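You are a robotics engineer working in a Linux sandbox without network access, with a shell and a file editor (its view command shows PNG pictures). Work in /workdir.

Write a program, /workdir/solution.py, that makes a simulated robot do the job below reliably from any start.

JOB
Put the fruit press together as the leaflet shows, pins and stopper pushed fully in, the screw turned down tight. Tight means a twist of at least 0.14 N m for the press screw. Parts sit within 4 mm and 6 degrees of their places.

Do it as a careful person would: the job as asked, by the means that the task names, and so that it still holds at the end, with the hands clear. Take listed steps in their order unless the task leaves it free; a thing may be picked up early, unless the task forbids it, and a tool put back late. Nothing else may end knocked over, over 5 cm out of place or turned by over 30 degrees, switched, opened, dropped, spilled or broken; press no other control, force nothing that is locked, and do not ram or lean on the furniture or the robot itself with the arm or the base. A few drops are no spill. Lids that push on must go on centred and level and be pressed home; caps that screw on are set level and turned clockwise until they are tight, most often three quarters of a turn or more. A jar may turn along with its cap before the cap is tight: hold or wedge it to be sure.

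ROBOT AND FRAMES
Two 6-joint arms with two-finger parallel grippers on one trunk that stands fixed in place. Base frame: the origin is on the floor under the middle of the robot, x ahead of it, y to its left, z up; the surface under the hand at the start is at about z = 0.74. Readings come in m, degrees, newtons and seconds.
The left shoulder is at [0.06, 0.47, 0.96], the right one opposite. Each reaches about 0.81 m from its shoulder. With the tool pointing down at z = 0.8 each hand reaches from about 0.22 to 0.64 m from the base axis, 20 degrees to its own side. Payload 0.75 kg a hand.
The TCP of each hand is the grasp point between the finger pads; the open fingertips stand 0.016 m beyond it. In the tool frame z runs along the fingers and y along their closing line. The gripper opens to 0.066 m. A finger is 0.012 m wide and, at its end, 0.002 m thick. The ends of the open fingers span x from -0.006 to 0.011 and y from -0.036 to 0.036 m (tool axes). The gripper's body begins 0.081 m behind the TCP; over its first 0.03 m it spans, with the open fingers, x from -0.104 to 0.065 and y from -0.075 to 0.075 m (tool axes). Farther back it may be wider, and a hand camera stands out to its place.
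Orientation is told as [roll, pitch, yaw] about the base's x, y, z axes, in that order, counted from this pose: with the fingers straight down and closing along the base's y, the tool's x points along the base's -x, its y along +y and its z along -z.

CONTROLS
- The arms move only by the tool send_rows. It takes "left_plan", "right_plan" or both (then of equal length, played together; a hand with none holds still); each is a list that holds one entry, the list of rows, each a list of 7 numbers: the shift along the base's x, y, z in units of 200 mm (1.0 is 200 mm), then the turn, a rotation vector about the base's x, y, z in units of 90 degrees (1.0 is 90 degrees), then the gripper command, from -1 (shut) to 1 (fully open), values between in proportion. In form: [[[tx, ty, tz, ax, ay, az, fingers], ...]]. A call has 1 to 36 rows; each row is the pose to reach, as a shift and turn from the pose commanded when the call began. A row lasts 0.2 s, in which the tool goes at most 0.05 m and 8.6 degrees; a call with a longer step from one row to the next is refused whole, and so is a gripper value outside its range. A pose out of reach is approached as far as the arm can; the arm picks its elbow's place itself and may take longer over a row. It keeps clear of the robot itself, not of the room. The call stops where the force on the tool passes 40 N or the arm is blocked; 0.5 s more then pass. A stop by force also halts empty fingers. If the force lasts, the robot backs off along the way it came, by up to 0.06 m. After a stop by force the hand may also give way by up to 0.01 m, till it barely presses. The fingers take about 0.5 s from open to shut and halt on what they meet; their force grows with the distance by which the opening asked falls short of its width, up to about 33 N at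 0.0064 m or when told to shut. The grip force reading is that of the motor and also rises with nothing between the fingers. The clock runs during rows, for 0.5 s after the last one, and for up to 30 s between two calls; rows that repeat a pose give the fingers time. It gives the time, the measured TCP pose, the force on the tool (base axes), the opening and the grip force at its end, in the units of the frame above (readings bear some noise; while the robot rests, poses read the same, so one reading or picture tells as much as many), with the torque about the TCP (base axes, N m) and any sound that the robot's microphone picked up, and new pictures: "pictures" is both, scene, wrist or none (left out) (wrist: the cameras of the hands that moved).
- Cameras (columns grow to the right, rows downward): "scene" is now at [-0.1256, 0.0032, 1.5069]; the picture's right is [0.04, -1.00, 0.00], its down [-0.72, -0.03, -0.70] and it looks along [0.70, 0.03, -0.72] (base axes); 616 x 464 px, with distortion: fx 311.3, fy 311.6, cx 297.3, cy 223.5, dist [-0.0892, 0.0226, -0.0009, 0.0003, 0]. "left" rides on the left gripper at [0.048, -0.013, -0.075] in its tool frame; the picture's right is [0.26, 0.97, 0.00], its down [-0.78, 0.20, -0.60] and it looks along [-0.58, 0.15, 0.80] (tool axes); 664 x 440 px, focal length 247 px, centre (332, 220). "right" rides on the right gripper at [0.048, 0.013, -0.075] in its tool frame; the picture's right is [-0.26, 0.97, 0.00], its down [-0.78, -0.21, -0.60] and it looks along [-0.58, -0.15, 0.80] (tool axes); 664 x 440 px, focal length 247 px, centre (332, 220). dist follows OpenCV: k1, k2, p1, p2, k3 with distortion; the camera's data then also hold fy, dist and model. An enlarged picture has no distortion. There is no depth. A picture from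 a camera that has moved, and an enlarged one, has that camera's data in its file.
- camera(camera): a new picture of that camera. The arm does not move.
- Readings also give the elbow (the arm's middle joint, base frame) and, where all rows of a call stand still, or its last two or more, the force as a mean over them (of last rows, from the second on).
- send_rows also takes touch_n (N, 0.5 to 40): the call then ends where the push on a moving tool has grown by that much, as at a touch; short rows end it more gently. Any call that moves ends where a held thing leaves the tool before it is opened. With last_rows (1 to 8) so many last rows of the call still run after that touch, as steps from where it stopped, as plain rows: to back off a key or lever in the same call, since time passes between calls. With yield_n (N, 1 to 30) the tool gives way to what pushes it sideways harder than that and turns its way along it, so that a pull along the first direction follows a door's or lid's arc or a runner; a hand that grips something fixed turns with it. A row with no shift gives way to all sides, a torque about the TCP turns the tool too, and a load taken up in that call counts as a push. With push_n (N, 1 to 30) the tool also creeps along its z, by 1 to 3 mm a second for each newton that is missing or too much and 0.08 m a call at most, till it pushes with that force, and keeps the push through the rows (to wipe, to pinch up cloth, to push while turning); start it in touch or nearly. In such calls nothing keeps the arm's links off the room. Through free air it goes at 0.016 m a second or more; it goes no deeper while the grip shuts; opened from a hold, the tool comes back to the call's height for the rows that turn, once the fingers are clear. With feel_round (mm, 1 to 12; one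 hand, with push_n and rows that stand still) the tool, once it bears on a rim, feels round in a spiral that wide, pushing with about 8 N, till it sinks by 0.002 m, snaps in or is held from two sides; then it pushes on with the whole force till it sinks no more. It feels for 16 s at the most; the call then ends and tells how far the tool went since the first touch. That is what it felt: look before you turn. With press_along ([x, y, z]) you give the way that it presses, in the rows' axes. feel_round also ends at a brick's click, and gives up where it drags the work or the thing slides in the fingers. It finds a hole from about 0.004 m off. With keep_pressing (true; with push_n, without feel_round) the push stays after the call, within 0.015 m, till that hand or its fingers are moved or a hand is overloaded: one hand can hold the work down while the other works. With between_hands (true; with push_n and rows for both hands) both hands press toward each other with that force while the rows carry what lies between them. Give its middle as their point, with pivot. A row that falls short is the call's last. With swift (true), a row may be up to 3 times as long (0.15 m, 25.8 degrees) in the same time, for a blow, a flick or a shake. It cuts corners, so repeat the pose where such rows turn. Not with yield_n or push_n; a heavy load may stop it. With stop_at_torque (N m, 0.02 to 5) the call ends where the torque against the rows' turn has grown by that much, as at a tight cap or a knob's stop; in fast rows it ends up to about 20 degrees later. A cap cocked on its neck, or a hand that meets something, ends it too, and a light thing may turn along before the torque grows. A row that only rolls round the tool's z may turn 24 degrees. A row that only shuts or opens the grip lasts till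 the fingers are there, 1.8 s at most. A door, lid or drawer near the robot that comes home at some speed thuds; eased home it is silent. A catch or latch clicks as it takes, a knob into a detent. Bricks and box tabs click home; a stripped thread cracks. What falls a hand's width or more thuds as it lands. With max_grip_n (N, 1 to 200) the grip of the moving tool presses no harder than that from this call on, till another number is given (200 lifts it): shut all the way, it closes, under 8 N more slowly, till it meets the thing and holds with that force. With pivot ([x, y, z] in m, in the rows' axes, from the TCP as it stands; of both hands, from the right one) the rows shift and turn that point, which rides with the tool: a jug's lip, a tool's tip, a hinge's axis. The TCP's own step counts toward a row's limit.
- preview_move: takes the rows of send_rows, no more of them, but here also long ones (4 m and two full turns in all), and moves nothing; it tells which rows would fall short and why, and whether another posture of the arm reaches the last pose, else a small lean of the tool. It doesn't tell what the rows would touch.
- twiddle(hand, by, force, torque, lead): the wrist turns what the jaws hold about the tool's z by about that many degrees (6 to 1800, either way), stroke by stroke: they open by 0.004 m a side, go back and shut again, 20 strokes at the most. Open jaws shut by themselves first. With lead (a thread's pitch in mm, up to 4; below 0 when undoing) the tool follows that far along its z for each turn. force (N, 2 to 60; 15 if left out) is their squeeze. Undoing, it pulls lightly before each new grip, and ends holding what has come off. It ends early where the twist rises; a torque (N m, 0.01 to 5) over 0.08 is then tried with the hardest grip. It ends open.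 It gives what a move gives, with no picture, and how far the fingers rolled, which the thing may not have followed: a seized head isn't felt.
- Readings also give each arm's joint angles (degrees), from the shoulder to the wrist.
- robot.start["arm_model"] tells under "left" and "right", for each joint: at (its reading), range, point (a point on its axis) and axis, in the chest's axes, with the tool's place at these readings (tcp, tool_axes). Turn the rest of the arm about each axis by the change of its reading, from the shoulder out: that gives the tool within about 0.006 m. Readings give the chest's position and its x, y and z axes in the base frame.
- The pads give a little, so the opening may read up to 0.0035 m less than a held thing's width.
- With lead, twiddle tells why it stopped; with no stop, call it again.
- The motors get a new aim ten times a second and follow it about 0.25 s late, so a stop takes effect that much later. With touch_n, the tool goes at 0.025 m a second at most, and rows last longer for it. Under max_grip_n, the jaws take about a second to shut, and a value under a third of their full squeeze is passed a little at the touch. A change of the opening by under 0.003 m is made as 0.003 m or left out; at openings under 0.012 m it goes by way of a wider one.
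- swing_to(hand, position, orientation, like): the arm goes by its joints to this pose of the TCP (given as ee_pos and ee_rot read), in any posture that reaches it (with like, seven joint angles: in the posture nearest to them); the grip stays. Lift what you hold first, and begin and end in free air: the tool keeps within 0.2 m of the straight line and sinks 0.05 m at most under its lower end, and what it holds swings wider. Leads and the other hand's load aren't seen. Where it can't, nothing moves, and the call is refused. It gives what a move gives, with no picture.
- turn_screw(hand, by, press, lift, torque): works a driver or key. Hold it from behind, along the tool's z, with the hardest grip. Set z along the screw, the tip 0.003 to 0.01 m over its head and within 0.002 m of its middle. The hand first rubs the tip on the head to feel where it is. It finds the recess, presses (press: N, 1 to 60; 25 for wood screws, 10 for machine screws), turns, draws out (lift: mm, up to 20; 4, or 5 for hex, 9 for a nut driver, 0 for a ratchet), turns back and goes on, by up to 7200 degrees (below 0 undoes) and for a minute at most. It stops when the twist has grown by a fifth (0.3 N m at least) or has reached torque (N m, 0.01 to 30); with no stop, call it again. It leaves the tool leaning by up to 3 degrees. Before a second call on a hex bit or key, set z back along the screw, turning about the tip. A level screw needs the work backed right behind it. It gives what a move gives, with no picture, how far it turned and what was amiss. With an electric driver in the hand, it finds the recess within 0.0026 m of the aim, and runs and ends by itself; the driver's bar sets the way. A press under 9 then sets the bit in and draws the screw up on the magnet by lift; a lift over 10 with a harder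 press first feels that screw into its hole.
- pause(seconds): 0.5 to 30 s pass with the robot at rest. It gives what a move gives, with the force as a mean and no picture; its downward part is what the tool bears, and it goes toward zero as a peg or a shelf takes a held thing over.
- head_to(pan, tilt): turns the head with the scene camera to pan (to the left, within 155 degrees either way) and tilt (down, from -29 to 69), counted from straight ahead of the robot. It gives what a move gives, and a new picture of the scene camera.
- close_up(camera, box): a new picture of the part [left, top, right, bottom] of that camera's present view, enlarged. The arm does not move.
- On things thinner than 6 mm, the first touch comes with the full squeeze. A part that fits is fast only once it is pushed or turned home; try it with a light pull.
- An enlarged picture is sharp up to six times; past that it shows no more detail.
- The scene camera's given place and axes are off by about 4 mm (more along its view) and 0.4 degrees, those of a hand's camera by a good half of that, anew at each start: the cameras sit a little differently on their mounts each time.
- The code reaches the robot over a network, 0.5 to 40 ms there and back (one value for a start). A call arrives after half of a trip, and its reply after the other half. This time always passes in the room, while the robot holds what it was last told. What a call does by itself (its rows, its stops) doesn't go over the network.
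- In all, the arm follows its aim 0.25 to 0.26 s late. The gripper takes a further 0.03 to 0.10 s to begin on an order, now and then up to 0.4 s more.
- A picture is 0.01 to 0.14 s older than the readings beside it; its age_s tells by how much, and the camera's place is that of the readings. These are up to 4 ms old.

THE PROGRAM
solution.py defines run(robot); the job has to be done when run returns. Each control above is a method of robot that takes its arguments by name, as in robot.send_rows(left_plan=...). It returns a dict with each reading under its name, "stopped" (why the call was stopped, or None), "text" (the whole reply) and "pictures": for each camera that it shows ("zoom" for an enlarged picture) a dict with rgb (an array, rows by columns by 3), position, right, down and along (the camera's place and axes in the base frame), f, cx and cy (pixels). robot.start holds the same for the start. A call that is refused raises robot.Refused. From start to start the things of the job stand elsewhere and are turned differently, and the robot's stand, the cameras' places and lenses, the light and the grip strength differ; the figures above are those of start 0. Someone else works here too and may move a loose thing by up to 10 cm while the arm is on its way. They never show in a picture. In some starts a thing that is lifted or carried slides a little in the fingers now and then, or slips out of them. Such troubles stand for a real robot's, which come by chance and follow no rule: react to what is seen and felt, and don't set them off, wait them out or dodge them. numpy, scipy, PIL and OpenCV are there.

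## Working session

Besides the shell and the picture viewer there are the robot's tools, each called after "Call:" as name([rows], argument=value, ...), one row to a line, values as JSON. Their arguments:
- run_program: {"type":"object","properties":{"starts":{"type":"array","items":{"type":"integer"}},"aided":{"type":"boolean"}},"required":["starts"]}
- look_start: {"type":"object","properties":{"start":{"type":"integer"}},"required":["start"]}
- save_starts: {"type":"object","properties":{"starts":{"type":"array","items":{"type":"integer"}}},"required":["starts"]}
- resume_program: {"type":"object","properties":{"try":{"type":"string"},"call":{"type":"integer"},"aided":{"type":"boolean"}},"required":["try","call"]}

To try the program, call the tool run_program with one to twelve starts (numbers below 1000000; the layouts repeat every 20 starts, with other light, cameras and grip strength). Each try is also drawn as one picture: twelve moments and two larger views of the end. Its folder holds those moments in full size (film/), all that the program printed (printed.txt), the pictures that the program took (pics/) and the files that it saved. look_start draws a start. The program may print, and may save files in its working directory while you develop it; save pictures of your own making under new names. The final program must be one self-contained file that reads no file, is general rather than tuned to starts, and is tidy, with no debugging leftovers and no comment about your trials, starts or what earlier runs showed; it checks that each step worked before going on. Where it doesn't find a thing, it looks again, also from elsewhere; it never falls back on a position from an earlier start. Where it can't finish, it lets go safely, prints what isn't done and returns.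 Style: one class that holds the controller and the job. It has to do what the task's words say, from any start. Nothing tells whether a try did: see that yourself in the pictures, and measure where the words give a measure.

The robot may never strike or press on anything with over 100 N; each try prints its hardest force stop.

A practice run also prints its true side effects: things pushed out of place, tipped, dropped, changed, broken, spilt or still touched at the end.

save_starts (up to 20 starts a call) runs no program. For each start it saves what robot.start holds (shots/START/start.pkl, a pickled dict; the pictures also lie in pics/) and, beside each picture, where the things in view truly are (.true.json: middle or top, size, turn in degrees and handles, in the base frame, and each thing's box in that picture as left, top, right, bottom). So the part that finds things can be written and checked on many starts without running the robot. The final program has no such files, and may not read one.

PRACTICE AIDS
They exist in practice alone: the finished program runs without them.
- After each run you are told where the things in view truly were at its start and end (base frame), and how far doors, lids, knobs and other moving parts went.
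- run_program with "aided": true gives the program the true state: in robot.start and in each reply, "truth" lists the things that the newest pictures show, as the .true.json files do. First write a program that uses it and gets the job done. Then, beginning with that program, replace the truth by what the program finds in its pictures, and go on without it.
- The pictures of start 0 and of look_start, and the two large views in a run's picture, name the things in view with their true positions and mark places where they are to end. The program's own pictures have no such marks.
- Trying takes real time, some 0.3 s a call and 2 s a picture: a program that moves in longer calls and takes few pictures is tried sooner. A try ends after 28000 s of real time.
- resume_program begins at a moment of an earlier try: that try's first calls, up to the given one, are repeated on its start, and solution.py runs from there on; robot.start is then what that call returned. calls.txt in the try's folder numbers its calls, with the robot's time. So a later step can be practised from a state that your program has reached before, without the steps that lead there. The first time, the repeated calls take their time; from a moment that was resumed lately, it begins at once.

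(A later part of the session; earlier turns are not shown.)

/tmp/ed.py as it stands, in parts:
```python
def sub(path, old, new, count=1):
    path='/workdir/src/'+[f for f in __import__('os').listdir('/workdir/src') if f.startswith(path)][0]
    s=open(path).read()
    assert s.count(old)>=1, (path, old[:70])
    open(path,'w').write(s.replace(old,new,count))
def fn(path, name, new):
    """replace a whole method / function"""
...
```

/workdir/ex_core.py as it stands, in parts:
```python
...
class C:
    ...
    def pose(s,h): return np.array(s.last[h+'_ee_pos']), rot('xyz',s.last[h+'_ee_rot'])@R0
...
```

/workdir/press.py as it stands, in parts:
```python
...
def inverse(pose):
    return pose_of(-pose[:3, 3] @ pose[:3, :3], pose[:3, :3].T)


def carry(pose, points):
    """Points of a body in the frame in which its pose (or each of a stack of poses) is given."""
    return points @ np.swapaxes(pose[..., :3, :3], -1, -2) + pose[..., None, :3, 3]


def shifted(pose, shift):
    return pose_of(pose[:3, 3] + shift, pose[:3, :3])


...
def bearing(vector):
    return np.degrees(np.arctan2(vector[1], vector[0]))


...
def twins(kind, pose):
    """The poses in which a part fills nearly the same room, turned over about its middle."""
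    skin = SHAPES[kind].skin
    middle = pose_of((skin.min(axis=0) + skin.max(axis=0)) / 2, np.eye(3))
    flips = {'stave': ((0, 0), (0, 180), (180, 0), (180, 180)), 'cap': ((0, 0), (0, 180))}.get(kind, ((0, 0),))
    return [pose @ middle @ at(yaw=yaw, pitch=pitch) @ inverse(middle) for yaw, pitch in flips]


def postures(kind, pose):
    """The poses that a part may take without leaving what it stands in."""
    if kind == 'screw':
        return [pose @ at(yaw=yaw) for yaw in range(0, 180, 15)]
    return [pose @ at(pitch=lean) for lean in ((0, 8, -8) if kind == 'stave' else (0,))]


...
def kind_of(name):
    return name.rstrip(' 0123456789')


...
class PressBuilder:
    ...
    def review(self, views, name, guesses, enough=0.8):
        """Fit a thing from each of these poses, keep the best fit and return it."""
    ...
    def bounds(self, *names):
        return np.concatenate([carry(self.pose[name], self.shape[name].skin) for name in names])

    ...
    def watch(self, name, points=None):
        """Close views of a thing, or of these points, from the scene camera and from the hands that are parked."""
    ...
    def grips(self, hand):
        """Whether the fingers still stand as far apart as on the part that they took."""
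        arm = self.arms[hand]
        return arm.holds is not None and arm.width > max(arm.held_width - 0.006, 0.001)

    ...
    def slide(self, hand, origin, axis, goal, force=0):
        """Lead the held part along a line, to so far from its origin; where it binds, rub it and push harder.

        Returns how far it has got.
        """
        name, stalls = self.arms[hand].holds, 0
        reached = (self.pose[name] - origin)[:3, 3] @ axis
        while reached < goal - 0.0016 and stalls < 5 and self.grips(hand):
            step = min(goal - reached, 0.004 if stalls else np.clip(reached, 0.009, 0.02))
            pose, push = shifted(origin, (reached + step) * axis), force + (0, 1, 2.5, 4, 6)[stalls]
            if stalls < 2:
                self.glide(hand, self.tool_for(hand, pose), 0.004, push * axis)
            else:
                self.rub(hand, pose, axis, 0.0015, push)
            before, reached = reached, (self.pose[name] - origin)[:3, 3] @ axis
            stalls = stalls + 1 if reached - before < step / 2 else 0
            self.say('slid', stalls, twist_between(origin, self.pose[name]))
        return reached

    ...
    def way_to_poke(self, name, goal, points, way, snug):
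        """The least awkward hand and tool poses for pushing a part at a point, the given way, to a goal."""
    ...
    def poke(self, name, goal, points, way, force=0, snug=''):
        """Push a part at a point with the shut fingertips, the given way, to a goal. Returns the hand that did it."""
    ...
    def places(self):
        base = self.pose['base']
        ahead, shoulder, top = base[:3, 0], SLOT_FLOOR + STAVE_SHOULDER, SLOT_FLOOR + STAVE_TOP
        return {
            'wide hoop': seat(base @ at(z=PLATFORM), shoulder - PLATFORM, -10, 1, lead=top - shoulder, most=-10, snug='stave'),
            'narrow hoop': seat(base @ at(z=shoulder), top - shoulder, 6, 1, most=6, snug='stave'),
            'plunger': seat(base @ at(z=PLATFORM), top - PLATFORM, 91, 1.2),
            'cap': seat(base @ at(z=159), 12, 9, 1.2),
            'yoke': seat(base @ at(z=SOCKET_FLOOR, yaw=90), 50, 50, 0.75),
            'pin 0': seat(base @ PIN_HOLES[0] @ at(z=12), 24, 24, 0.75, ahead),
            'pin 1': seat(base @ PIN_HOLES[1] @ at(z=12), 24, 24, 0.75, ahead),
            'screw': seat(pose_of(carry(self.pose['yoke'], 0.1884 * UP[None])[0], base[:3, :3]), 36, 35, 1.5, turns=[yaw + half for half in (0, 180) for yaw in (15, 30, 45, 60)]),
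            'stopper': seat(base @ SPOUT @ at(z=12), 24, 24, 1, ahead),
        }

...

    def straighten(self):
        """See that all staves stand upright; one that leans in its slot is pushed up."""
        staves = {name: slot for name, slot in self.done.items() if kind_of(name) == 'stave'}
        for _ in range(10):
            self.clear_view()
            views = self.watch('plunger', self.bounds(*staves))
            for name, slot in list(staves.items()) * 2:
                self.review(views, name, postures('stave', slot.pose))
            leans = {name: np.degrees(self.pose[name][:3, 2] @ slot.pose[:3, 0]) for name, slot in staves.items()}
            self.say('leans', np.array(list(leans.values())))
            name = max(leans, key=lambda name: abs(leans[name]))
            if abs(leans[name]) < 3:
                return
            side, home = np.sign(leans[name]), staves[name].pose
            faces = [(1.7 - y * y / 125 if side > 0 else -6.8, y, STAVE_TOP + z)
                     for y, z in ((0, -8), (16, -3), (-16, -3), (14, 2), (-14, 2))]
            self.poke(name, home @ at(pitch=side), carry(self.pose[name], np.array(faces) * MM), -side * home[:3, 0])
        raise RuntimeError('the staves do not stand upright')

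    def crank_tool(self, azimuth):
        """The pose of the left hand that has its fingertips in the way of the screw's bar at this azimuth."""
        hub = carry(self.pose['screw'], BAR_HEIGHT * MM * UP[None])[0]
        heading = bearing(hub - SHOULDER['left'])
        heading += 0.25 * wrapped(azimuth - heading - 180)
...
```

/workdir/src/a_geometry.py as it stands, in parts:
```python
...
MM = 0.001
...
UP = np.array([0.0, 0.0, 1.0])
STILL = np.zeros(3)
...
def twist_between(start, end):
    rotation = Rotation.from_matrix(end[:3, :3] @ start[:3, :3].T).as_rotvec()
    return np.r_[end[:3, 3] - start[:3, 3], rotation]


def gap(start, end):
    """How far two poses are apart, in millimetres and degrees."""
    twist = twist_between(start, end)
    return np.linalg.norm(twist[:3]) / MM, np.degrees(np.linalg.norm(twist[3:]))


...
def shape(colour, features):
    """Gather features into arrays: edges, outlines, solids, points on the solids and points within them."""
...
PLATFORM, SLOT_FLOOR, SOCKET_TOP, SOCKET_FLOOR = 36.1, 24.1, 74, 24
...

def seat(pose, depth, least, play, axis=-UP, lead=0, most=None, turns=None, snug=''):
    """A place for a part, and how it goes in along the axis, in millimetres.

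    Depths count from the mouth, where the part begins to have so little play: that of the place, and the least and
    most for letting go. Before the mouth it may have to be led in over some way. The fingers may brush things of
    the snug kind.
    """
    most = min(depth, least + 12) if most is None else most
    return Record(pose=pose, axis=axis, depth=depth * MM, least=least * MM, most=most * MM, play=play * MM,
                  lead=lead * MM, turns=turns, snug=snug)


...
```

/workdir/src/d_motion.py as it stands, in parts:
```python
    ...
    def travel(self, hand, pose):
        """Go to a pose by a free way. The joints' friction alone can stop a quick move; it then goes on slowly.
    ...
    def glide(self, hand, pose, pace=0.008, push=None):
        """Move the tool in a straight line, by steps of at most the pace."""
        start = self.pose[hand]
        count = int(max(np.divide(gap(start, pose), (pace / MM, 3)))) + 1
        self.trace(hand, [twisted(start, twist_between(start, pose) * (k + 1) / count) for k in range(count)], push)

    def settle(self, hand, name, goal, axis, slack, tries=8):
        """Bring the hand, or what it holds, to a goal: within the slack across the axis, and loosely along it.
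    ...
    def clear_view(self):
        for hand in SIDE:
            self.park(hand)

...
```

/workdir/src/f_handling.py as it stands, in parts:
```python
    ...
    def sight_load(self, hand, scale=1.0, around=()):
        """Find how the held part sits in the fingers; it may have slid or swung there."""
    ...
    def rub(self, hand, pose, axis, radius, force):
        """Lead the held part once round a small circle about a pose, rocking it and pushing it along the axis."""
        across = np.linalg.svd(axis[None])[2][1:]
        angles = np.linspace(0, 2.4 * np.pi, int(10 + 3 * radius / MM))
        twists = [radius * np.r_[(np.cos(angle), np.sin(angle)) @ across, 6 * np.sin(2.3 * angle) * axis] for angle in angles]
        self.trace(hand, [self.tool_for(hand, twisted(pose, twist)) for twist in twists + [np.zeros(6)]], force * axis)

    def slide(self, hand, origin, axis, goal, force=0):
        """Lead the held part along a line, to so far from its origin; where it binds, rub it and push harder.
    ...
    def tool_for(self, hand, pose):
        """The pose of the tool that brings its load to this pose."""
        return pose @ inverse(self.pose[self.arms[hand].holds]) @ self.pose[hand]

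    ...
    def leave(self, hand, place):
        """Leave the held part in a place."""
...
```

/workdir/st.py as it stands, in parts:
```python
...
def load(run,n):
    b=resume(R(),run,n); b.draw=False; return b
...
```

```bash
cd /workdir && sed -n '/>> pin 0/,/MARK pin 0/p' runs/046_start57/out.txt | grep -v watch | cut -c1-160 | head -90
```

```text
518 >> pin 0 right 0.503 [ -8.68   0.   -31.69] [0.5  0.   0.87] 0.5
521   sight pin 0 all 0.60 part 0.77/58 hand [ 1.2 -0.2  0.4  0.   0.3 -0. ] part [-0.1 -0.5 -0.1 -0.   0.  -0.7] w 38.0
524 slid 0 [ 0.9  0.5 11.3 -0.  -0.2  0. ]
525 slid 0 [ 0.8  0.2 23.2  0.1  0.  -0.2]
526 slid 0 [ 1.2  0.9 26.7 -0.  -0.2  0. ]
528   sight pin 0 all 0.55 part 0.90/29 hand [ 0.2  0.4  0.2  0.1 -0.1  0.1] part [-0.1  0.1 -1.6 -0.1  2.5 -0.4] w 16.8
528 leave 0.0
532   sight pin 0 all 0.69 part 0.69/41 hand [ 1.1 -1.2  0.4 -0.1  0.1  0.1] part [ 0.8 -1.5  0.7 -0.2 -0.5 -0.4] w 16.8
536   sight pin 0 all 0.69 part 0.70/39 hand [ 0.1  0.6 -0.1  0.   0.2  0.1] part [ 0.2  0.6  0.   0.  -0.3 -0.1] w 16.8
539 settled False [-3.6  0.8  0.9  0.1 -0.6 -0.2]
540 pressed [-1.   4.1 -2.6 -0.3  0.3  0.4]
541 pressed [-1.1  4.5 -2.9  0.2  0.4  0.3]
542 rubbed [-0.9  2.9 -3.8 -0.4  0.3  0.5]
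543 rubbed [-0.9  1.8 -6.7 -0.6  0.3  0.5]
544 slid 0 [-8.   1.3 -2.1  0.1 -0.   0.2]
548   sight pin 0 all 0.68 part 0.69/38 hand [ 0.4 -0.3 -0.  -0.  -0.1 -0. ] part [ 0.3 -0.3  0.  -0.  -0.1 -0.1] w 16.8
550 settled True [-3.6  0.1  0.1 -0.1 -0.  -0.1]
551 pressed [-0.6  4.8 -3.   0.1  0.4 -0.3]
552 pressed [-0.7  3.8 -4.  -0.4  0.4  0.6]
553 rubbed [-0.6  3.4 -2.   0.   0.4  0.2]
554 rubbed [-0.4  3.3 -6.7 -0.5  0.3  0.6]
555 rubbed [ 4.3 -1.1 -4.7 -0.4  0.1 -0.1]
556 slid 0 [13.8 -0.4 -3.4 -0.2  0.2 -0.3]
557 slid 0 [22.5 -0.4 -2.8  0.1  0.  -0.4]
560   sight pin 0 all 0.66 part 0.73/19 hand [ 0.5  0.7 -0.   0.1  0.1 -0. ] part [ 0.5  0.7 -0.9  0.1  0.1 -0.1] w 16.8
560 in 24.0 [23.   0.3 -3.7  0.1  0.2 -0.5]
561 slid 0 [12.8 -0.2 -3.8  0.   0.2 -0. ]
562 slid 0 [ 2.2  0.  -4.2 -0.3  0.2  0.2]
563 slid 0 [-7.9  1.4 -3.  -0.3  0.3  0.2]
567   sight pin 0 all 0.67 part 0.49/35 hand [ 0.1 -0.6  0.3 -0.   0.1  0. ] part [-0.1 -0.6  0.3 -0.1  0.  -0. ] w 16.8
570 settled False [-3.2  0.5  1.2 -0.4  1.2 -0.4]
571 pressed [-0.6  4.9 -2.7  0.   0.3  0.4]
572 pressed [-0.8  4.6 -2.7 -0.   0.1  0.6]
573 rubbed [ 1.8 -1.9 -6.6 -0.7  0.5  0.2]
574 rubbed [ 4.9 -1.7 -5.5 -0.5  0.2 -0.2]
575 slid 0 [13.6 -0.5 -4.6 -0.5  0.3  0.1]
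576 slid 0 [22.6 -0.2 -3.7 -0.1  0.6 -0.5]
579   sight pin 0 all 0.68 part 0.74/19 hand [ 0.4  0.5 -0.1  0.   0.  -0. ] part [ 0.3  0.4 -0.5 -0.   0.2 -0.1] w 16.8
579 in 24.0 [22.9  0.2 -4.2 -0.1  0.8 -0.6]
580 slid 0 [11.7 -0.2 -4.7 -0.2  0.3 -0.1]
581 slid 0 [ 0.   0.7 -3.2 -0.3  0.1 -0. ]
582 slid 0 [-8.6  1.3 -2.1 -0.4  0.   0.1]
586   sight pin 0 all 0.68 part 0.73/37 hand [ 0.4 -0.4 -0.  -0.  -0.1  0. ] part [-0.1 -1.8  2.2 -0.4 -3.6 -2.3] w 16.8
588 settled True [-3.5  0.1 -0.3  0.1 -0.3 -0.1]
589 pressed [-0.6  3.2 -3.   0.1  0.3  0.1]
590 pressed [-0.6  3.4 -3.4  0.1  0.4  0.2]
591 rubbed [-0.7  3.2 -2.8  0.1  0.4  0.1]
592 rubbed [-0.8  3.8 -4.6 -0.4  0.2  0.4]
593 rubbed [ 0.1  3.3 -3.1  0.   0.2  0.4]
594 slid 0 [-7.4  0.7 -2.1 -0.1  0.1  0.3]
598   sight pin 0 all 0.70 part 0.73/40 hand [ 0.3 -0.3  0.2 -0.1  0.3  0. ] part [-0.6 -1.2 -0.1 -0.5  0.5 -1.6] w 16.5
601 settled False [-2.3  0.3  0.6 -0.4  0.2 -0.9]
602 pressed [-0.7  4.9 -3.  -0.3  0.3  0.6]
603 pressed [-0.9  4.  -3.  -0.3  0.3  0.5]
604 rubbed [-0.5  3.1 -3.2 -0.4  0.5  0.3]
605 rubbed [-0.6  0.8 -6.6 -0.5  0.6  0.3]
606 rubbed [-0.7  0.3 -8.9 -0.6  0.6  0.3]
607 slid 0 [-7.2  0.7 -3.1 -0.1  0.2  0.2]
611   sight pin 0 all 0.70 part 0.73/40 hand [ 0.1 -0.  -0.3  0.  -0.  -0. ] part [ 0.  -0.  -0.3 -0.  -0.1 -0.1] w 16.5
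614 settled False [-3.6 -0.1 -0.3 -0.2  0.5 -0.1]
615 pressed [-0.8  4.  -1.1  0.   0.4  0.3]
616 pressed [-0.8  4.  -1.3  0.   0.4  0.2]
617 rubbed [-0.8  3.5 -4.  -0.4  0.2  0.7]
618 rubbed [-0.8  1.6 -7.6 -0.6  0.6  0.2]
619 rubbed [-0.8  1.2 -6.2 -0.5  0.4  0.2]
Mishap: the pin 0 does not go in.
== MARK mishap 619 t 1031.5 cpu 296
620 slid 0 [-10.5  -0.9  -1.9  -0.2   0.2  -0. ]
621 slid 0 [-20.   -1.   -0.9  -0.2  -0.1  -0.1]
622 slid 0 [-40.4   0.2  -0.9  -0.1  -0.1  -0. ]
623 slid 0 [-60.4  -1.   -1.9  -0.1  -0.1  -0.2]
624 slid 0 [-80.5  -0.3  -0.6   0.2  -0.   -0.1]
625 slid 0 [-90.5  -1.5  -2.6  -0.4   0.3  -0. ]
627   sight pin 0 all 0.62 part 0.76/22 hand [ 0.8 -2.1  0.7 -0.1 -0.1 -0.1] part [ 1.2 -2.3  0.6 -0.2  0.  -0.4] w 16.5
627 leave 13.594
631   sight pin 0 all 0.53 part 0.53/64 hand [ 4.  -3.2  2.1 -0.1  0.   0.2] part [ 4.5 -3.5  1.9 -0.2 -0.2  0.5] w 16.5
641 glance trunk 0.00/0 pin 0 0.40/81 leaflet 0.00/0
645 stock pin 0 0.5 50.97
654 recognise pin 0 0.56 50.603 0.59/60 0.43/26 0.00/0 [ 0.27 -0.12  0.75] [-1.   -0.08 -0.02]
== MARK ready 654 t 1084.8 cpu 303
659 glance trunk 0.00/0 leaflet 0.00/0
659 >> pin 0 right 1.361 [-11.59   0.   -24.32] [0.94 0.   0.34] 0.5
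664   sight pin 0 all 0.64 part 0.64/109 hand [ 1.7 -1.7  0.6 -0.1 -0.1  0. ] part [ 0.1 -0.4  0.4 -0.2  1.8  0.1] w 37.5
667 slid 0 [-0.5  0.2  8.8 -0.1  0.1  0.1]
668 slid 0 [-0.2 -0.5 17.6 -0.   0.1  0.1]
669 slid 0 [ 0.5  1.2 26.4  0.3 -0.2  0.1]
671   sight pin 0 all 0.65 part 0.65/69 hand [ 0.5 -0.5  0.4  0.  -0.1  0. ] part [ 0.2 -0.7  0.1 -0.1  0.1  0.4] w 16.5
671 leave 0.108
676   sight pin 0 all 0.70 part 0.74/122 hand [-0.1  0.  -0.1  0.  -0.  -0. ] part [-0.3  0.2 -0.3  0.1  0.1  0.4] w 16.5
680   sight pin 0 all 0.68 part 0.71/119 hand [-0.   0.8  0.3  0.   0.  -0. ] part [ 0.   0.8  0.1 -0.1  0.2  0.1] w 16.5
```

```bash
cd /workdir && cat fs.py cp.py | head -50; python fs.py 046_start57 3 0.8 545 546 548 557 558 560 2>&1 | tail -2
```

```text
import sys,glob
from dv import *
from PIL import ImageDraw
run=sorted(glob.glob(f"/workdir/runs/{sys.argv[1]}*"))[0]; ims=[]
for n in sys.argv[4:]:
    f=glob.glob(f'{run}/pics/{int(n[1:]):03d}_*.png')[0] if n[0]=='r' else f'{run}/fits/{int(n):04d}.jpg'
    i=Image.open(f).convert('RGB'); ImageDraw.Draw(i).text((3,3),n,fill=(255,255,0),font_size=20); ims.append(np.array(i))
sheet(ims,int(sys.argv[2]),sc=float(sys.argv[3]))
"""sheet of a run's raw pictures by call number range: cp.py RUN cols scale a b [step] [camfilter]"""
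import sys,glob,os,numpy as np,cv2
from PIL import Image
from dv import sheet
run,cols,sc,a,b=sys.argv[1],int(sys.argv[2]),float(sys.argv[3]),int(sys.argv[4]),int(sys.argv[5]); step=int(sys.argv[6]) if len(sys.argv)>6 else 1
calls=[l.split() for l in open(f'runs/{run}/calls.txt')]
ns=[(int(c[0]),c[1]) for c in calls if c[3] in('camera','close_up','head_to')]
fs=sorted([f for f in glob.glob(f'runs/{run}/pics/*.png') if int(os.path.basename(f).split('_')[0])>0],key=lambda f:int(os.path.basename(f).split('_')[0]))
ims=[]
for (n,t),f in zip(ns,fs):
    if a<=n<=b and (len(sys.argv)<8 or sys.argv[7] in f):
        im=cv2.resize(np.array(Image.open(f).convert('RGB')),None,fx=sc,fy=sc,interpolation=cv2.INTER_AREA); cv2.putText(im,f'{n} {t}s',(4,14),0,.5,(0,255,255),1); ims.append(im)
print(len(ns),len(fs),len(ims[::step])); sheet(ims[::step],cols)
    fp = builtins.open(filename, "rb")
FileNotFoundError: [Errno 2] No such file or directory: '/workdir/runs/046_start57/fits/0545.jpg'
```

```bash
cd /workdir && ls runs/046_start57 | head -30 | tr '\n' ' '; ls runs/046_start57/fits | wc -l; ls runs/046_start57/fits | grep -E "^05[3-9]" | tr '\n' ' '; ls runs/046_start57/pics | wc -l
```

```text
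calls.txt film film.png fits log.pkl moves.pkl out.txt pics printed.txt solution.py state_107.pkl state_151.pkl state_180.pkl state_213.pkl state_242.pkl state_271.pkl state_300.pkl state_341.pkl state_375.pkl state_429.pkl state_44.pkl state_471.pkl state_513.pkl state_619.pkl state_654.pkl state_700.pkl state_76.pkl state_762.pkl state_801.pkl state_880.pkl 649
0530.jpg 0531.jpg 0532.jpg 0532_117.pkl 0534.jpg 0535.jpg 0536.jpg 0536_118.pkl 0546.jpg 0547.jpg 0548.jpg 0548_119.pkl 0558.jpg 0559.jpg 0560.jpg 0560_120.pkl 0565.jpg 0566.jpg 0567.jpg 0567_121.pkl 0577.jpg 0578.jpg 0579.jpg 0579_122.pkl 0584.jpg 0585.jpg 0586.jpg 0586_123.pkl 0586_124.pkl 0596.jpg 0597.jpg 0598.jpg 0598_125.pkl 0598_126.pkl 982
```

```bash
cd /workdir && python fs.py 046_start57 3 0.9 546 547 548 558 559 560 2>&1 | tail -2
```

```text
(no output)
```

View /workdir/tmp/m.png

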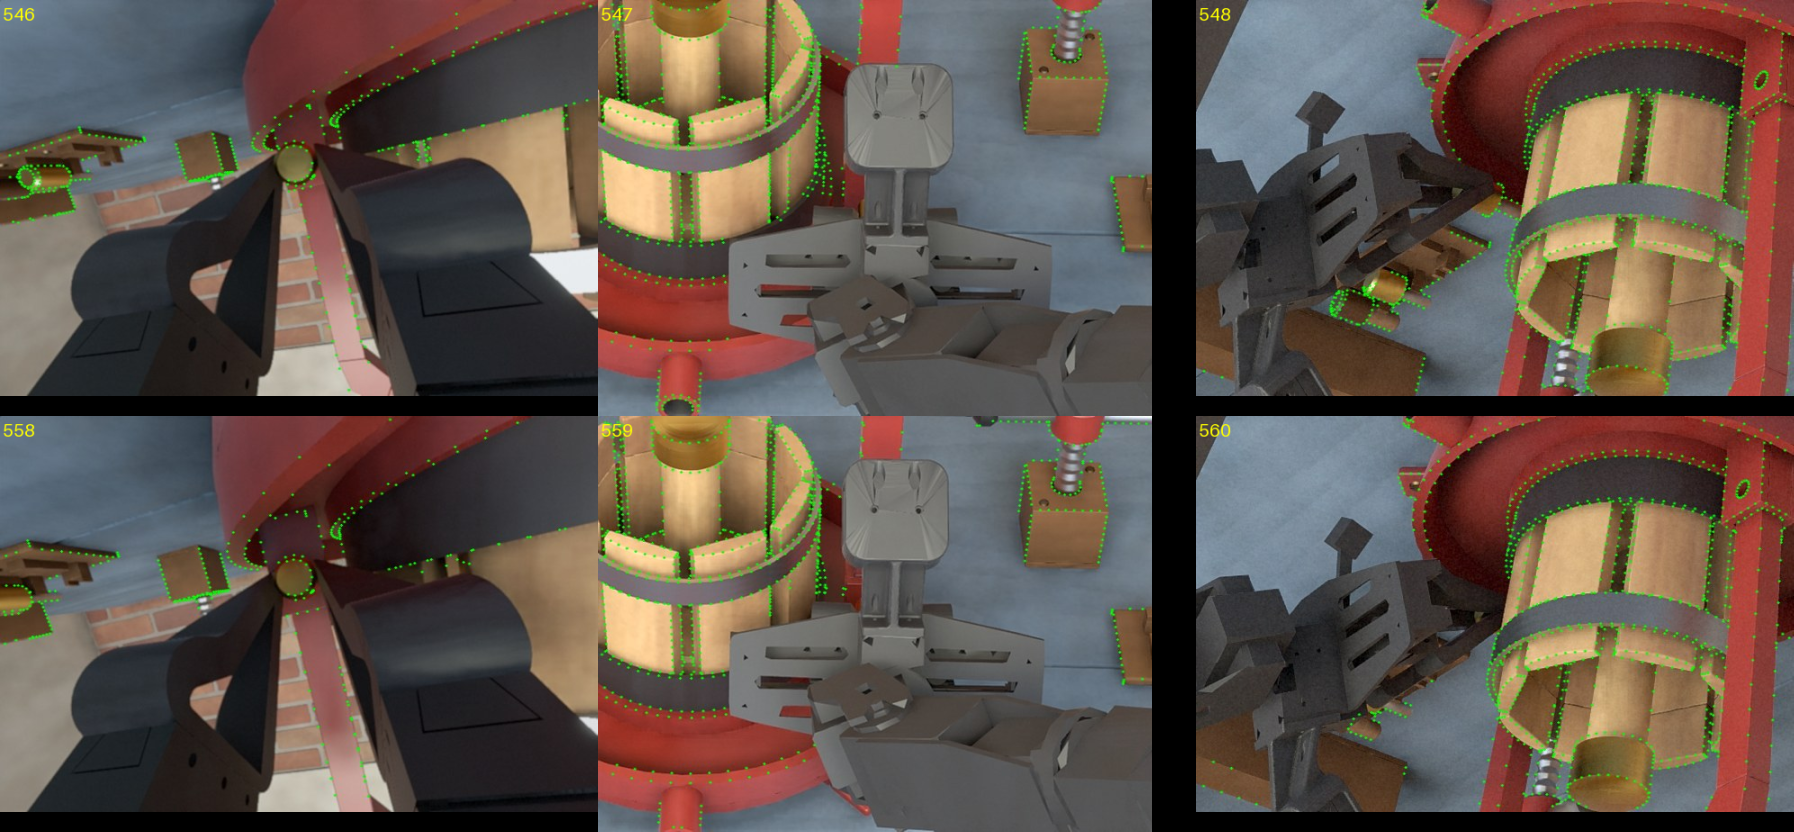

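```bash
cd /workdir && for s in 54 55 56; do echo == $s; sed -n '1,/MARK ready/p' runs/046_start$s/out.txt | grep -v -E "watch|survey" | cut -c1-150 | head -48; done; ls shots | tr '\n' ' '
```

```text
== 54
44 glance trunk 0.00/0 pin 0 0.29/66 leaflet 0.00/0
49 stock pin 0 0.326 170.396
56 match pin 0 0.595 [0.66 0.35 0.86] [-0.85  0.52  0.05]
61 recognise pin 0 0.178 28.631 0.02/54 0.35/50 0.14/53 [0.67 0.35 0.86] [-0.85  0.52  0.1 ]
61 match pin 0 0.521 [ 0.57 -0.2   0.76] [-0.86  0.51 -0.01]
69 recognise pin 0 0.277 43.961 0.18/59 0.43/50 0.26/47 [ 0.57 -0.19  0.76] [-0.85  0.53  0.02]
69 match pin 0 0.459 [0.65 0.32 0.87] [-0.69 -0.72 -0.01]
77 recognise pin 0 0.252 37.303 0.12/56 0.37/49 0.25/39 [0.65 0.32 0.87] [-0.67 -0.74 -0.02]
77 match pin 0 0.45 [ 0.57 -0.21  0.76] [-0.5   0.87  0.01]
85 recognise pin 0 0.191 29.889 0.12/62 0.21/50 0.23/41 [ 0.57 -0.21  0.76] [-0.49  0.87 -0.02]
88 match pin 0 0.492 [ 0.58 -0.21  0.76] [ 0.63 -0.19 -0.75]
94 recognise pin 0 0.165 27.0 0.03/59 0.30/43 0.24/58 [ 0.57 -0.22  0.76] [ 0.65 -0.21 -0.73]
94 match pin 0 0.49 [ 0.59 -0.22  0.75] [ 0.92 -0.25 -0.28]
99 recognise pin 0 0.252 45.904 0.11/62 0.31/57 0.29/59 [ 0.6  -0.22  0.76] [ 0.91 -0.3  -0.27]
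99 match pin 0 0.466 [ 0.56 -0.21  0.78] [-0.73  0.04  0.68]
104 recognise pin 0 0.224 30.314 0.21/49 0.25/34 0.19/48 [ 0.56 -0.21  0.78] [-0.74  0.02  0.68]
109 match pin 0 0.726 [ 0.59 -0.22  0.79] [-0.7  -0.11  0.7 ]
114 recognise pin 0 0.174 23.932 0.21/49 0.18/36 0.15/49 [ 0.59 -0.22  0.79] [-0.71 -0.07  0.7 ]
114 match pin 0 0.598 [ 0.58 -0.21  0.76] [-0.69  0.17 -0.7 ]
119 recognise pin 0 0.173 29.697 0.19/59 0.20/61 0.13/50 [ 0.59 -0.22  0.76] [-0.69  0.17 -0.71]
119 match pin 0 0.593 [ 0.61 -0.22  0.79] [0. 0. 1.]
124 recognise pin 0 0.187 23.39 0.24/24 0.15/49 0.11/46 [ 0.61 -0.22  0.79] [-0.   -0.05  1.  ]
133 match pin 0 0.396 [0.6  0.23 0.86] [-0.72  0.7  -0.06]
139 recognise pin 0 0.122 20.756 0.06/60 0.13/50 0.16/56 [0.6  0.23 0.86] [-0.69  0.73 -0.03]
139 match pin 0 0.328 [ 0.44 -0.12  0.76] [ 0.87 -0.5   0.  ]
144 recognise pin 0 0.065 6.0 0.00/63 0.00/0 0.17/25 [ 0.44 -0.12  0.76] [ 0.87 -0.5   0.  ]
144 match pin 0 0.325 [0.62 0.22 0.84] [ 0.95 -0.31 -0.06]
149 recognise pin 0 0.236 40.897 0.12/61 0.17/54 0.41/54 [0.62 0.22 0.84] [ 0.93 -0.35 -0.1 ]
149 match pin 0 0.317 [ 0.58 -0.28  0.75] [-1.    0.02  0.01]
156 recognise pin 0 0.137 16.313 0.06/46 0.18/41 0.17/28 [ 0.58 -0.28  0.76] [-1.    0.01  0.03]
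Mishap: the pin 0 is not found.
== MARK mishap 156 t 292.1 cpu 94
160 glance trunk 0.00/0 cradle 0.57/84 pin 0 0.31/66 leaflet 0.00/0
164 stock pin 0 0.328 162.018
171 match pin 0 0.526 [ 0.62 -0.2   0.75] [ 1.   -0.    0.02]
177 recognise pin 0 0.655 116.784 0.56/60 0.58/58 0.75/55 [ 0.61 -0.2   0.75] [ 1.   -0.01  0.  ]
== MARK ready 177 t 318.1 cpu 106
== 55
44 glance trunk 0.00/0 pin 0 0.53/66 leaflet 0.00/0
== MARK ready 44 t 98.5 cpu 40
== 56
# 3 right hand out of reach, approached as far as the arm can: row 6 (row 6: joint 5 at its end (1 is at the shoulder); short by 0.011 m and 0.0 degre
44 glance trunk 0.00/0 pin 0 0.31/66 leaflet 0.00/0
49 stock pin 0 0.284 154.818
56 match pin 0 0.878 [ 0.61 -0.17  0.75] [ 0.99 -0.17 -0.02]
62 recognise pin 0 0.531 95.963 0.43/60 0.64/58 0.52/58 [ 0.61 -0.17  0.75] [ 0.99 -0.17 -0.  ]
== MARK ready 62 t 117.5 cpu 52
0 1 10 11 12 13 14 15 16 17 18 19 2 3 4 5 6 7 8 9 
```

```bash
cd /workdir && python - <<'E'
import json,glob
for s in (0,2,11,14,15,16):
    f=glob.glob(f'shots/{s}/pics/*scene*.true.json')[0]
    T=json.load(open(f))
    T=T if isinstance(T,list) else T.get('things',T)
    for t in T:
        if 'pin' in t['name'] or 'cradle' in t['name'] or 'stopper' in t['name']: print(s,{k:v for k,v in t.items() if k not in('box',)})
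E
python fs.py 046_start54 3 0.8 46 47 49 175 176 177 2>&1 | tail -1; ls runs/046_start54/fits | grep -E "^0(04|17)" | tr '\n' ' '
```

```text
0 {'name': 'yoke pin', 'centre': [0.601, -0.213, 0.761], 'size': [0.018, 0.048, 0.018], 'yaw': -90.0, 'tilt': 0, 'foot_top_z': [0.752, 0.77]}
0 {'name': 'yoke pin', 'centre': [0.601, -0.255, 0.761], 'size': [0.018, 0.048, 0.018], 'yaw': -90.0, 'tilt': 0, 'foot_top_z': [0.752, 0.77]}
0 {'name': 'spout stopper', 'centre': [0.601, -0.297, 0.761], 'size': [0.018, 0.048, 0.018], 'yaw': -90.0, 'tilt': 0, 'foot_top_z': [0.752, 0.77]}
2 {'name': 'yoke pin', 'centre': [0.601, -0.213, 0.761], 'size': [0.018, 0.048, 0.018], 'yaw': -90.0, 'tilt': 0, 'foot_top_z': [0.752, 0.77]}
2 {'name': 'yoke pin', 'centre': [0.595, -0.256, 0.761], 'size': [0.018, 0.048, 0.018], 'yaw': -85.0, 'tilt': 3, 'foot_top_z': [0.751, 0.771]}
2 {'name': 'spout stopper', 'centre': [0.601, -0.297, 0.761], 'size': [0.018, 0.048, 0.018], 'yaw': -90.0, 'tilt': 0, 'foot_top_z': [0.752, 0.77]}
11 {'name': 'yoke pin', 'centre': [0.597, -0.214, 0.761], 'size': [0.018, 0.048, 0.018], 'yaw': -84.0, 'tilt': 3, 'foot_top_z': [0.752, 0.77]}
11 {'name': 'yoke pin', 'centre': [0.601, -0.255, 0.761], 'size': [0.018, 0.048, 0.018], 'yaw': -90.0, 'tilt': 0, 'foot_top_z': [0.752, 0.77]}
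11 {'name': 'spout stopper', 'centre': [0.601, -0.297, 0.761], 'size': [0.018, 0.048, 0.018], 'yaw': -90.0, 'tilt': 0, 'foot_top_z': [0.752, 0.77]}
14 {'name': 'yoke pin', 'centre': [0.602, -0.196, 0.755], 'size': [0.018, 0.048, 0.018], 'yaw': -91.0, 'tilt': 15, 'foot_top_z': [0.744, 0.766]}
14 {'name': 'yoke pin', 'centre': [0.601, -0.255, 0.761], 'size': [0.018, 0.048, 0.018], 'yaw': -90.0, 'tilt': 0, 'foot_top_z': [0.752, 0.77]}
14 {'name': 'spout stopper', 'centre': [0.601, -0.297, 0.761], 'size': [0.018, 0.048, 0.018], 'yaw': -90.0, 'tilt': 0, 'foot_top_z': [0.752, 0.77]}
15 {'name': 'yoke pin', 'centre': [0.599, -0.212, 0.761], 'size': [0.018, 0.048, 0.018], 'yaw': -93.0, 'tilt': 9, 'foot_top_z': [0.751, 0.771]}
15 {'name': 'yoke pin', 'centre': [0.601, -0.255, 0.761], 'size': [0.018, 0.048, 0.018], 'yaw': -90.0, 'tilt': 0, 'foot_top_z': [0.752, 0.77]}
15 {'name': 'spout stopper', 'centre': [0.601, -0.297, 0.761], 'size': [0.018, 0.048, 0.018], 'yaw': -90.0, 'tilt': 0, 'foot_top_z': [0.752, 0.77]}
16 {'name': 'yoke pin', 'centre': [0.602, -0.172, 0.749], 'size': [0.018, 0.048, 0.018], 'yaw': 81.0, 'tilt': 165, 'foot_top_z': [0.738, 0.76]}
16 {'name': 'yoke pin', 'centre': [0.601, -0.255, 0.761], 'size': [0.018, 0.048, 0.018], 'yaw': -90.0, 'tilt': 0, 'foot_top_z': [0.752, 0.77]}
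16 {'name': 'spout stopper', 'centre': [0.601, -0.297, 0.761], 'size': [0.018, 0.048, 0.018], 'yaw': -90.0, 'tilt': 0, 'foot_top_z': [0.752, 0.77]}
FileNotFoundError: [Errno 2] No such file or directory: '/workdir/runs/046_start54/fits/0046.jpg'
0040.jpg 0040_23.pkl 0040_24.pkl 0042.jpg 0043.jpg 0044.jpg 0044_25.pkl 0045.jpg 0047.jpg 0049.jpg 0174.jpg 0174_45.pkl 0175.jpg 0176.jpg 0177.jpg 
```

```bash
cd /workdir && cat st.py r.sh ed.py; cat rv.py | head -40
```

```text
"""offline: load a marked state"""
import sys; sys.path.insert(0,'/workdir')
from harness import *
class R: start=None; Refused=Exception
def load(run,n):
    b=resume(R(),run,n); b.draw=False; return b
def show(b,names=None):
    for n in names or b.things():
        p=b.pose[n]; print(n,(p[:3,3]*1e3).round(1),'yaw %.1f'%bearing(p[:3,0]),'z',p[:3,2].round(3))
# run a scratch script from tmp/ with /workdir importable
python -c "import sys; sys.path.insert(0,'/workdir'); sys.argv=sys.argv[1:]; exec(compile(open(sys.argv[0]).read(),sys.argv[0],'exec'))" "$@"
def sub(path, old, new, count=1):
    path='/workdir/src/'+[f for f in __import__('os').listdir('/workdir/src') if f.startswith(path)][0]
    s=open(path).read()
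    assert s.count(old)>=1, (path, old[:70])
    open(path,'w').write(s.replace(old,new,count))
def fn(path, name, new):
    """replace a whole method / function"""
    import re
    path='/workdir/src/'+[f for f in __import__('os').listdir('/workdir/src') if f.startswith(path)][0]
    s=open(path).read()
    m=re.search(r'^( *)def '+name+r'\(',s,re.M); assert m,(path,name)
    ind=len(m.group(1)); lines=s[m.start():].split('\n'); k=1
    while k<len(lines) and (not lines[k].strip() or len(lines[k])-len(lines[k].lstrip())>ind): k+=1
    while not lines[k-1].strip(): k-=1
    rest='\n'.join(lines[k:])
    new=new.strip('\n')
    open(path,'w').write(s[:m.start()]+(new+'\n'+rest if new else rest.lstrip('\n')))
"""re-do a recorded fit offline: b,views,free,names=redo(run,n)"""
from st import *
from dv import *
import glob,json,re
def picfile(run,n):
    k=0
    for l in open(f'/workdir/runs/{run}/calls.txt'): pass
def pics(run):
    """call number -> picture file"""
    log=pickle.load(open(f'/workdir/runs/{run}/log.pkl','rb')); fs=sorted(glob.glob(f'/workdir/runs/{run}/pics/*.png')); 
    fs=[f for f in fs if int(os.path.basename(f).split('_')[0])>0]; fs.sort(key=lambda f:int(os.path.basename(f).split('_')[0]))
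    ns=[n for n,k,t in log if k in('camera','close_up','head_to')]
    return dict(zip(ns,fs))
def view(b,run,n,cam=None):
    f=pics(run)[n]; d=json.load(open(f[:-3]+'json')); d['rgb']=np.array(Image.open(f).convert('RGB'))
    v=b.view_of(cam or {'zoom':'scene'}.get(f[:-4].split('_')[-1],f[:-4].split('_')[-1]),d); v.n=n; return v
def redo(run,n,which=0):
    fs=sorted(glob.glob(f'/workdir/runs/{run}/fits/{n:04d}_*.pkl'),key=lambda f:int(f[:-4].split('_')[-1]))
    st=sorted(int(f[:-4].split('_')[-1]) for f in glob.glob(f'/workdir/runs/{run}/state_*.pkl'))
    b=load(run,max([s for s in st if s<=n] or st[:1]))
    b.pose,b.parent,free,names,hunt,vs=pickle.load(open(fs[which],'rb'))
    return b,[view(b,run,v[3],v[0]) for v in vs],free,names
```

```bash
cd /workdir && cp -r src old/src_046 && cat > tmp/pk.py <<'E'
from st import *
for run,n in (('046_start56',353),('046_start56',442)):
    b=load(run,n); b.tried=Counter()
    staves={k:v for k,v in b.done.items() if kind_of(k)=='stave'}
    for name,slot in staves.items():
        home=slot.pose; out=[]
        for pts in (((0,-8),(16,-3),(-16,-3),(14,2),(-14,2)),((0,-8),(15,-8),(-15,-8)),((0,-12),(15,-12),(-15,-12))):
            b.put(name,home@at(pitch=-9.8))
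            faces=[(-6.8,y,STAVE_TOP+z) for y,z in pts]
            p=b.way_to_poke(name,home@at(pitch=2),carry(b.pose[name],np.array(faces)*MM),home[:3,0],'')
            out.append('%.1f %s pt%d tilt%d len%d'%(p.cost,p.hand,p.index//(2*7*7*2),np.degrees(np.arccos(-p.start[2,2])).round(),gap(p.start,p.end)[0]) if p.cost<np.inf else 'inf')
        b.put(name,home)
        print(n,'%.0f'%bearing(home[:3,0]),out)
E
time sh r.sh tmp/pk.py
```

```text
353 23 ['2.6 left pt0 tilt45 len27', '2.6 left pt0 tilt45 len27', '2.8 left pt0 tilt45 len26']
353 68 ['3.7 left pt2 tilt55 len27', '3.5 left pt2 tilt45 len26', '4.6 left pt2 tilt45 len27']
353 158 ['5.5 left pt3 tilt35 len25', '6.0 left pt0 tilt35 len27', '7.1 left pt0 tilt35 len25']
353 113 ['5.5 left pt3 tilt35 len26', '6.1 left pt0 tilt35 len26', '7.6 left pt0 tilt35 len26']
353 -67 ['2.8 left pt0 tilt45 len27', '2.8 left pt0 tilt45 len27', '2.9 left pt0 tilt45 len26']
353 -22 ['3.1 left pt0 tilt45 len28', '3.1 left pt0 tilt45 len28', '3.5 left pt0 tilt45 len27']
353 -112 ['3.4 left pt1 tilt55 len27', '2.6 left pt1 tilt45 len27', '3.3 left pt1 tilt45 len27']
353 -157 ['3.8 left pt1 tilt55 len26', '3.9 left pt1 tilt45 len27', '4.7 left pt1 tilt45 len27']
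442 23 ['2.7 left pt0 tilt45 len27', '2.7 left pt0 tilt45 len27', '3.0 left pt0 tilt45 len26']
442 68 ['3.7 left pt2 tilt55 len27', '3.5 left pt2 tilt45 len26', '4.7 left pt2 tilt45 len27']
442 158 ['5.5 left pt3 tilt35 len25', '6.0 left pt0 tilt35 len27', '7.1 left pt0 tilt35 len25']
442 113 ['5.5 left pt3 tilt35 len26', '6.1 left pt0 tilt35 len26', '7.7 left pt0 tilt35 len26']
442 -67 ['2.9 left pt0 tilt45 len27', '2.9 left pt0 tilt45 len27', '2.9 left pt0 tilt45 len26']
442 -22 ['3.1 left pt0 tilt45 len28', '3.1 left pt0 tilt45 len28', '3.5 left pt0 tilt45 len27']
442 -112 ['3.4 left pt1 tilt55 len27', '2.6 left pt1 tilt45 len27', '3.2 left pt1 tilt45 len27']
442 -157 ['3.8 left pt1 tilt55 len26', '3.9 left pt1 tilt45 len27', '4.8 left pt1 tilt45 len27']
real	8m16.059s
user	8m14.889s
sys	0m0.521s
```

```bash
cd /workdir && diff -rq src old/src_046; cat > tmp/e1.py <<'E'
from ed import *
fn('g','straighten','''
    def straighten(self):
        """See that all staves stand upright. One that leans is pushed up, and a little farther if a hoop backs it."""
        staves = {name: slot for name, slot in self.done.items() if kind_of(name) == 'stave'}
        for attempt in range(14):
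            self.clear_view()
            views = self.watch('plunger', self.bounds(*staves))
            for name, slot in list(staves.items()) * 2:
                self.review(views, name, postures('stave', slot.pose))
            leans = {name: np.degrees(self.pose[name][:3, 2] @ slot.pose[:3, 0]) for name, slot in staves.items()}
            self.say('leans', np.array(list(leans.values())))
            name = max(leans, key=lambda name: abs(leans[name] - 0.4))
            if abs(leans[name] - 0.4) < 1.5 + 0.1 * attempt:
                return
            home = staves[name].pose
            if leans[name] > 0:
                lean, way, faces = 1, -1, [(1.7, 0, -8), (-0.3, 16, -3), (-0.3, -16, -3), (0.1, 14, 2), (0.1, -14, 2)]
            else:
                lean, way, faces = 2 if 'wide hoop' in self.done else -1, 1, [(-6.8, y, -9) for y in (0, 15, -15)]
            points = carry(self.pose[name] @ at(z=STAVE_TOP), np.array(faces) * MM)
            self.poke(name, home @ at(pitch=lean), points, way * home[:3, 0])
        raise RuntimeError('the staves do not stand upright')
''')
sub('a',"""    flips = {'stave': ((0, 0), (0, 180), (180, 0), (180, 180)), 'cap': ((0, 0), (0, 180))}.get(kind, ((0, 0),))
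    return [pose @ middle @ at(yaw=yaw, pitch=pitch) @ inverse(middle) for yaw, pitch in flips]""",
"""    flips = product((0, 180) if kind == 'stave' else (0,), (0, 180) if kind in ('stave', 'cap', 'pin', 'stopper') else (0,))
    return [pose @ middle @ at(yaw=yaw, pitch=pitch) @ inverse(middle) for yaw, pitch in flips]""")
sub('f',"""        name, stalls = self.arms[hand].holds, 0
        reached = (self.pose[name] - origin)[:3, 3] @ axis
        while reached < goal - 0.0016 and stalls < 5 and self.grips(hand):
            step = min(goal - reached, 0.004 if stalls else np.clip(reached, 0.009, 0.02))
            pose, push = shifted(origin, (reached + step) * axis), force + (0, 1, 2.5, 4, 6)[stalls]
            if stalls < 2:""","""        name, stalls, patience = self.arms[hand].holds, 0, 5
        reached = (self.pose[name] - origin)[:3, 3] @ axis
        while reached < goal - 0.0016 and patience and self.grips(hand):
            step = min(goal - reached, 0.004 if stalls else np.clip(reached, 0.009, 0.02))
            pose, push = shifted(origin, (reached + step) * axis), force + (0, 1, 2.5, 4, 6)[stalls]
            if stalls < 2:""")
sub('f',"""            stalls = stalls + 1 if reached - before < step / 2 else 0
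""","""            stalls = stalls + 1 if reached - before < step / 2 else 0
            patience -= bool(stalls)
""")
E
python tmp/e1.py 2>&1 | tail -2 || true; sh r.sh tmp/e1.py 2>&1 | tail -3; diff -rq src old/src_046; grep -h "^[0-9]* slid" runs/046_start*/out.txt | awk '{print $3}' | sort | uniq -c
```

```text
    assert s.count(old)>=1, (path, old[:70])
           ^^^^^^^^^^^^^^^
AssertionError: ('/workdir/src/a_geometry.py', "    flips = {'stave': ((0, 0), (0, 180), (180, 0), (180, 180)), 'cap':")
Files src/a_geometry.py and old/src_046/a_geometry.py differ
Files src/f_handling.py and old/src_046/f_handling.py differ
Files src/g_job.py and old/src_046/g_job.py differ
    573 0
     50 1
     30 2
     10 3
      8 4
      6 5
```

```bash
cd /workdir && diff old/src_046/f_handling.py src/f_handling.py; diff old/src_046/a_geometry.py src/a_geometry.py; cat > tmp/e2.py <<'E'
from ed import *
fn('f','insert','''
    def find_mouth(self, hand, mouth, axis, entered, radii):
        """Press the held part against the mouth of its place, then rub it round. Tells whether it went in so far."""
        def depth():
            return (self.pose[self.arms[hand].holds] - mouth)[:3, 3] @ axis

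        for force in (0, 1):
            if depth() < entered:
                self.glide(hand, self.tool_for(hand, shifted(mouth, (entered + 0.001) * axis)), 0.003, force * axis)
                self.say('pressed', twist_between(mouth, self.pose[self.arms[hand].holds]))
        for radius in radii:
            if depth() < entered and self.grips(hand):
                self.rub(hand, shifted(mouth, min(depth() + 0.0025, entered + 0.001) * axis), axis, radius * MM, 2)
                self.say('rubbed', twist_between(mouth, self.pose[self.arms[hand].holds]))
        return depth() >= entered

    def advance(self, hand, place, leave, around):
        """Slide the held part on for as long as it is seen to go straight. Tells whether it may be let go."""
        name, depth = self.arms[hand].holds, -np.inf
        while True:
            if self.slide(hand, leave.mouth, place.axis, leave.depth) > leave.depth + 0.0015 < place.depth - 0.0015:
                self.glide(hand, self.tool_for(hand, shifted(leave.mouth, (leave.depth + 0.0005) * place.axis)), 0.002, STILL)
            self.sight_load(hand, 0.7, around)
            self.say('in', leave.depth * 1000, twist_between(leave.mouth, self.pose[name]))
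            before, depth = depth, (self.pose[name] - leave.mouth)[:3, 3] @ place.axis
            aside, lean = gap(shifted(leave.mouth, depth * place.axis), self.pose[name])
            if aside > (3 + place.lead / 0.02 if depth < 0.015 else 6) or lean > 3.5 or depth < before + 0.005:
                return False
            if depth > min(leave.depth - 0.0025, place.least + 0.002):
                return True

    def insert(self, hand, place, leave):
        """Lead the held part into its place, far enough for letting go. Returns the pose that it should sink to."""
        arm, axis = self.arms[hand], place.axis
        name = arm.holds
        around, entered = [carry(leave.mouth, self.shape[name].skin)], min(0.003, leave.depth - 0.0015)
        self.travel(hand, self.tool_for(hand, shifted(leave.mouth, (-place.lead - 0.025) * axis)))
        arm.way_back = -axis
        self.sight_load(hand, 1, around)
        for attempt in range(place.tries):
            if attempt:
                self.slide(hand, leave.mouth, -axis, 0.009 - entered, 1)
            self.glide(hand, self.tool_for(hand, shifted(leave.mouth, (entered - 0.007) * axis)), push=STILL if attempt else None)
            self.sight_load(hand, 0.5, around)
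            ok = self.settle(hand, name, shifted(leave.mouth, (entered - 0.006) * axis), axis, place.play, 3)
            self.say('settled', ok, twist_between(leave.mouth, self.pose[name]))
            radii = (1.2, 2.4, 3.6)[:attempt + 2]
            if self.find_mouth(hand, leave.mouth, axis, entered, radii) and self.advance(hand, place, leave, around):
                return shifted(leave.mouth, place.depth * axis)
        raise RuntimeError(f'the {name} does not go in')
''')
sub('a',"def seat(pose, depth, least, play, axis=-UP, lead=0, most=None, turns=None, snug=''):","def seat(pose, depth, least, play, axis=-UP, lead=0, most=None, turns=None, snug='', tries=6):")
sub('a',"lead=lead * MM, turns=turns, snug=snug)","lead=lead * MM, turns=turns, snug=snug, tries=tries)")
sub('g',"top - PLATFORM, 91, 1.2),","top - PLATFORM, 91, 1.2, tries=3),")
E
sh r.sh tmp/e2.py
```

```text
198c198
<         name, stalls = self.arms[hand].holds, 0
---
>         name, stalls, patience = self.arms[hand].holds, 0, 5
200c200
<         while reached < goal - 0.0016 and stalls < 5 and self.grips(hand):
---
>         while reached < goal - 0.0016 and patience and self.grips(hand):
208a209
>             patience -= bool(stalls)
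437c437
<     flips = {'stave': ((0, 0), (0, 180), (180, 0), (180, 180)), 'cap': ((0, 0), (0, 180))}.get(kind, ((0, 0),))
---
>     flips = product((0, 180) if kind == 'stave' else (0,), (0, 180) if kind in ('stave', 'cap', 'pin', 'stopper') else (0,))
```

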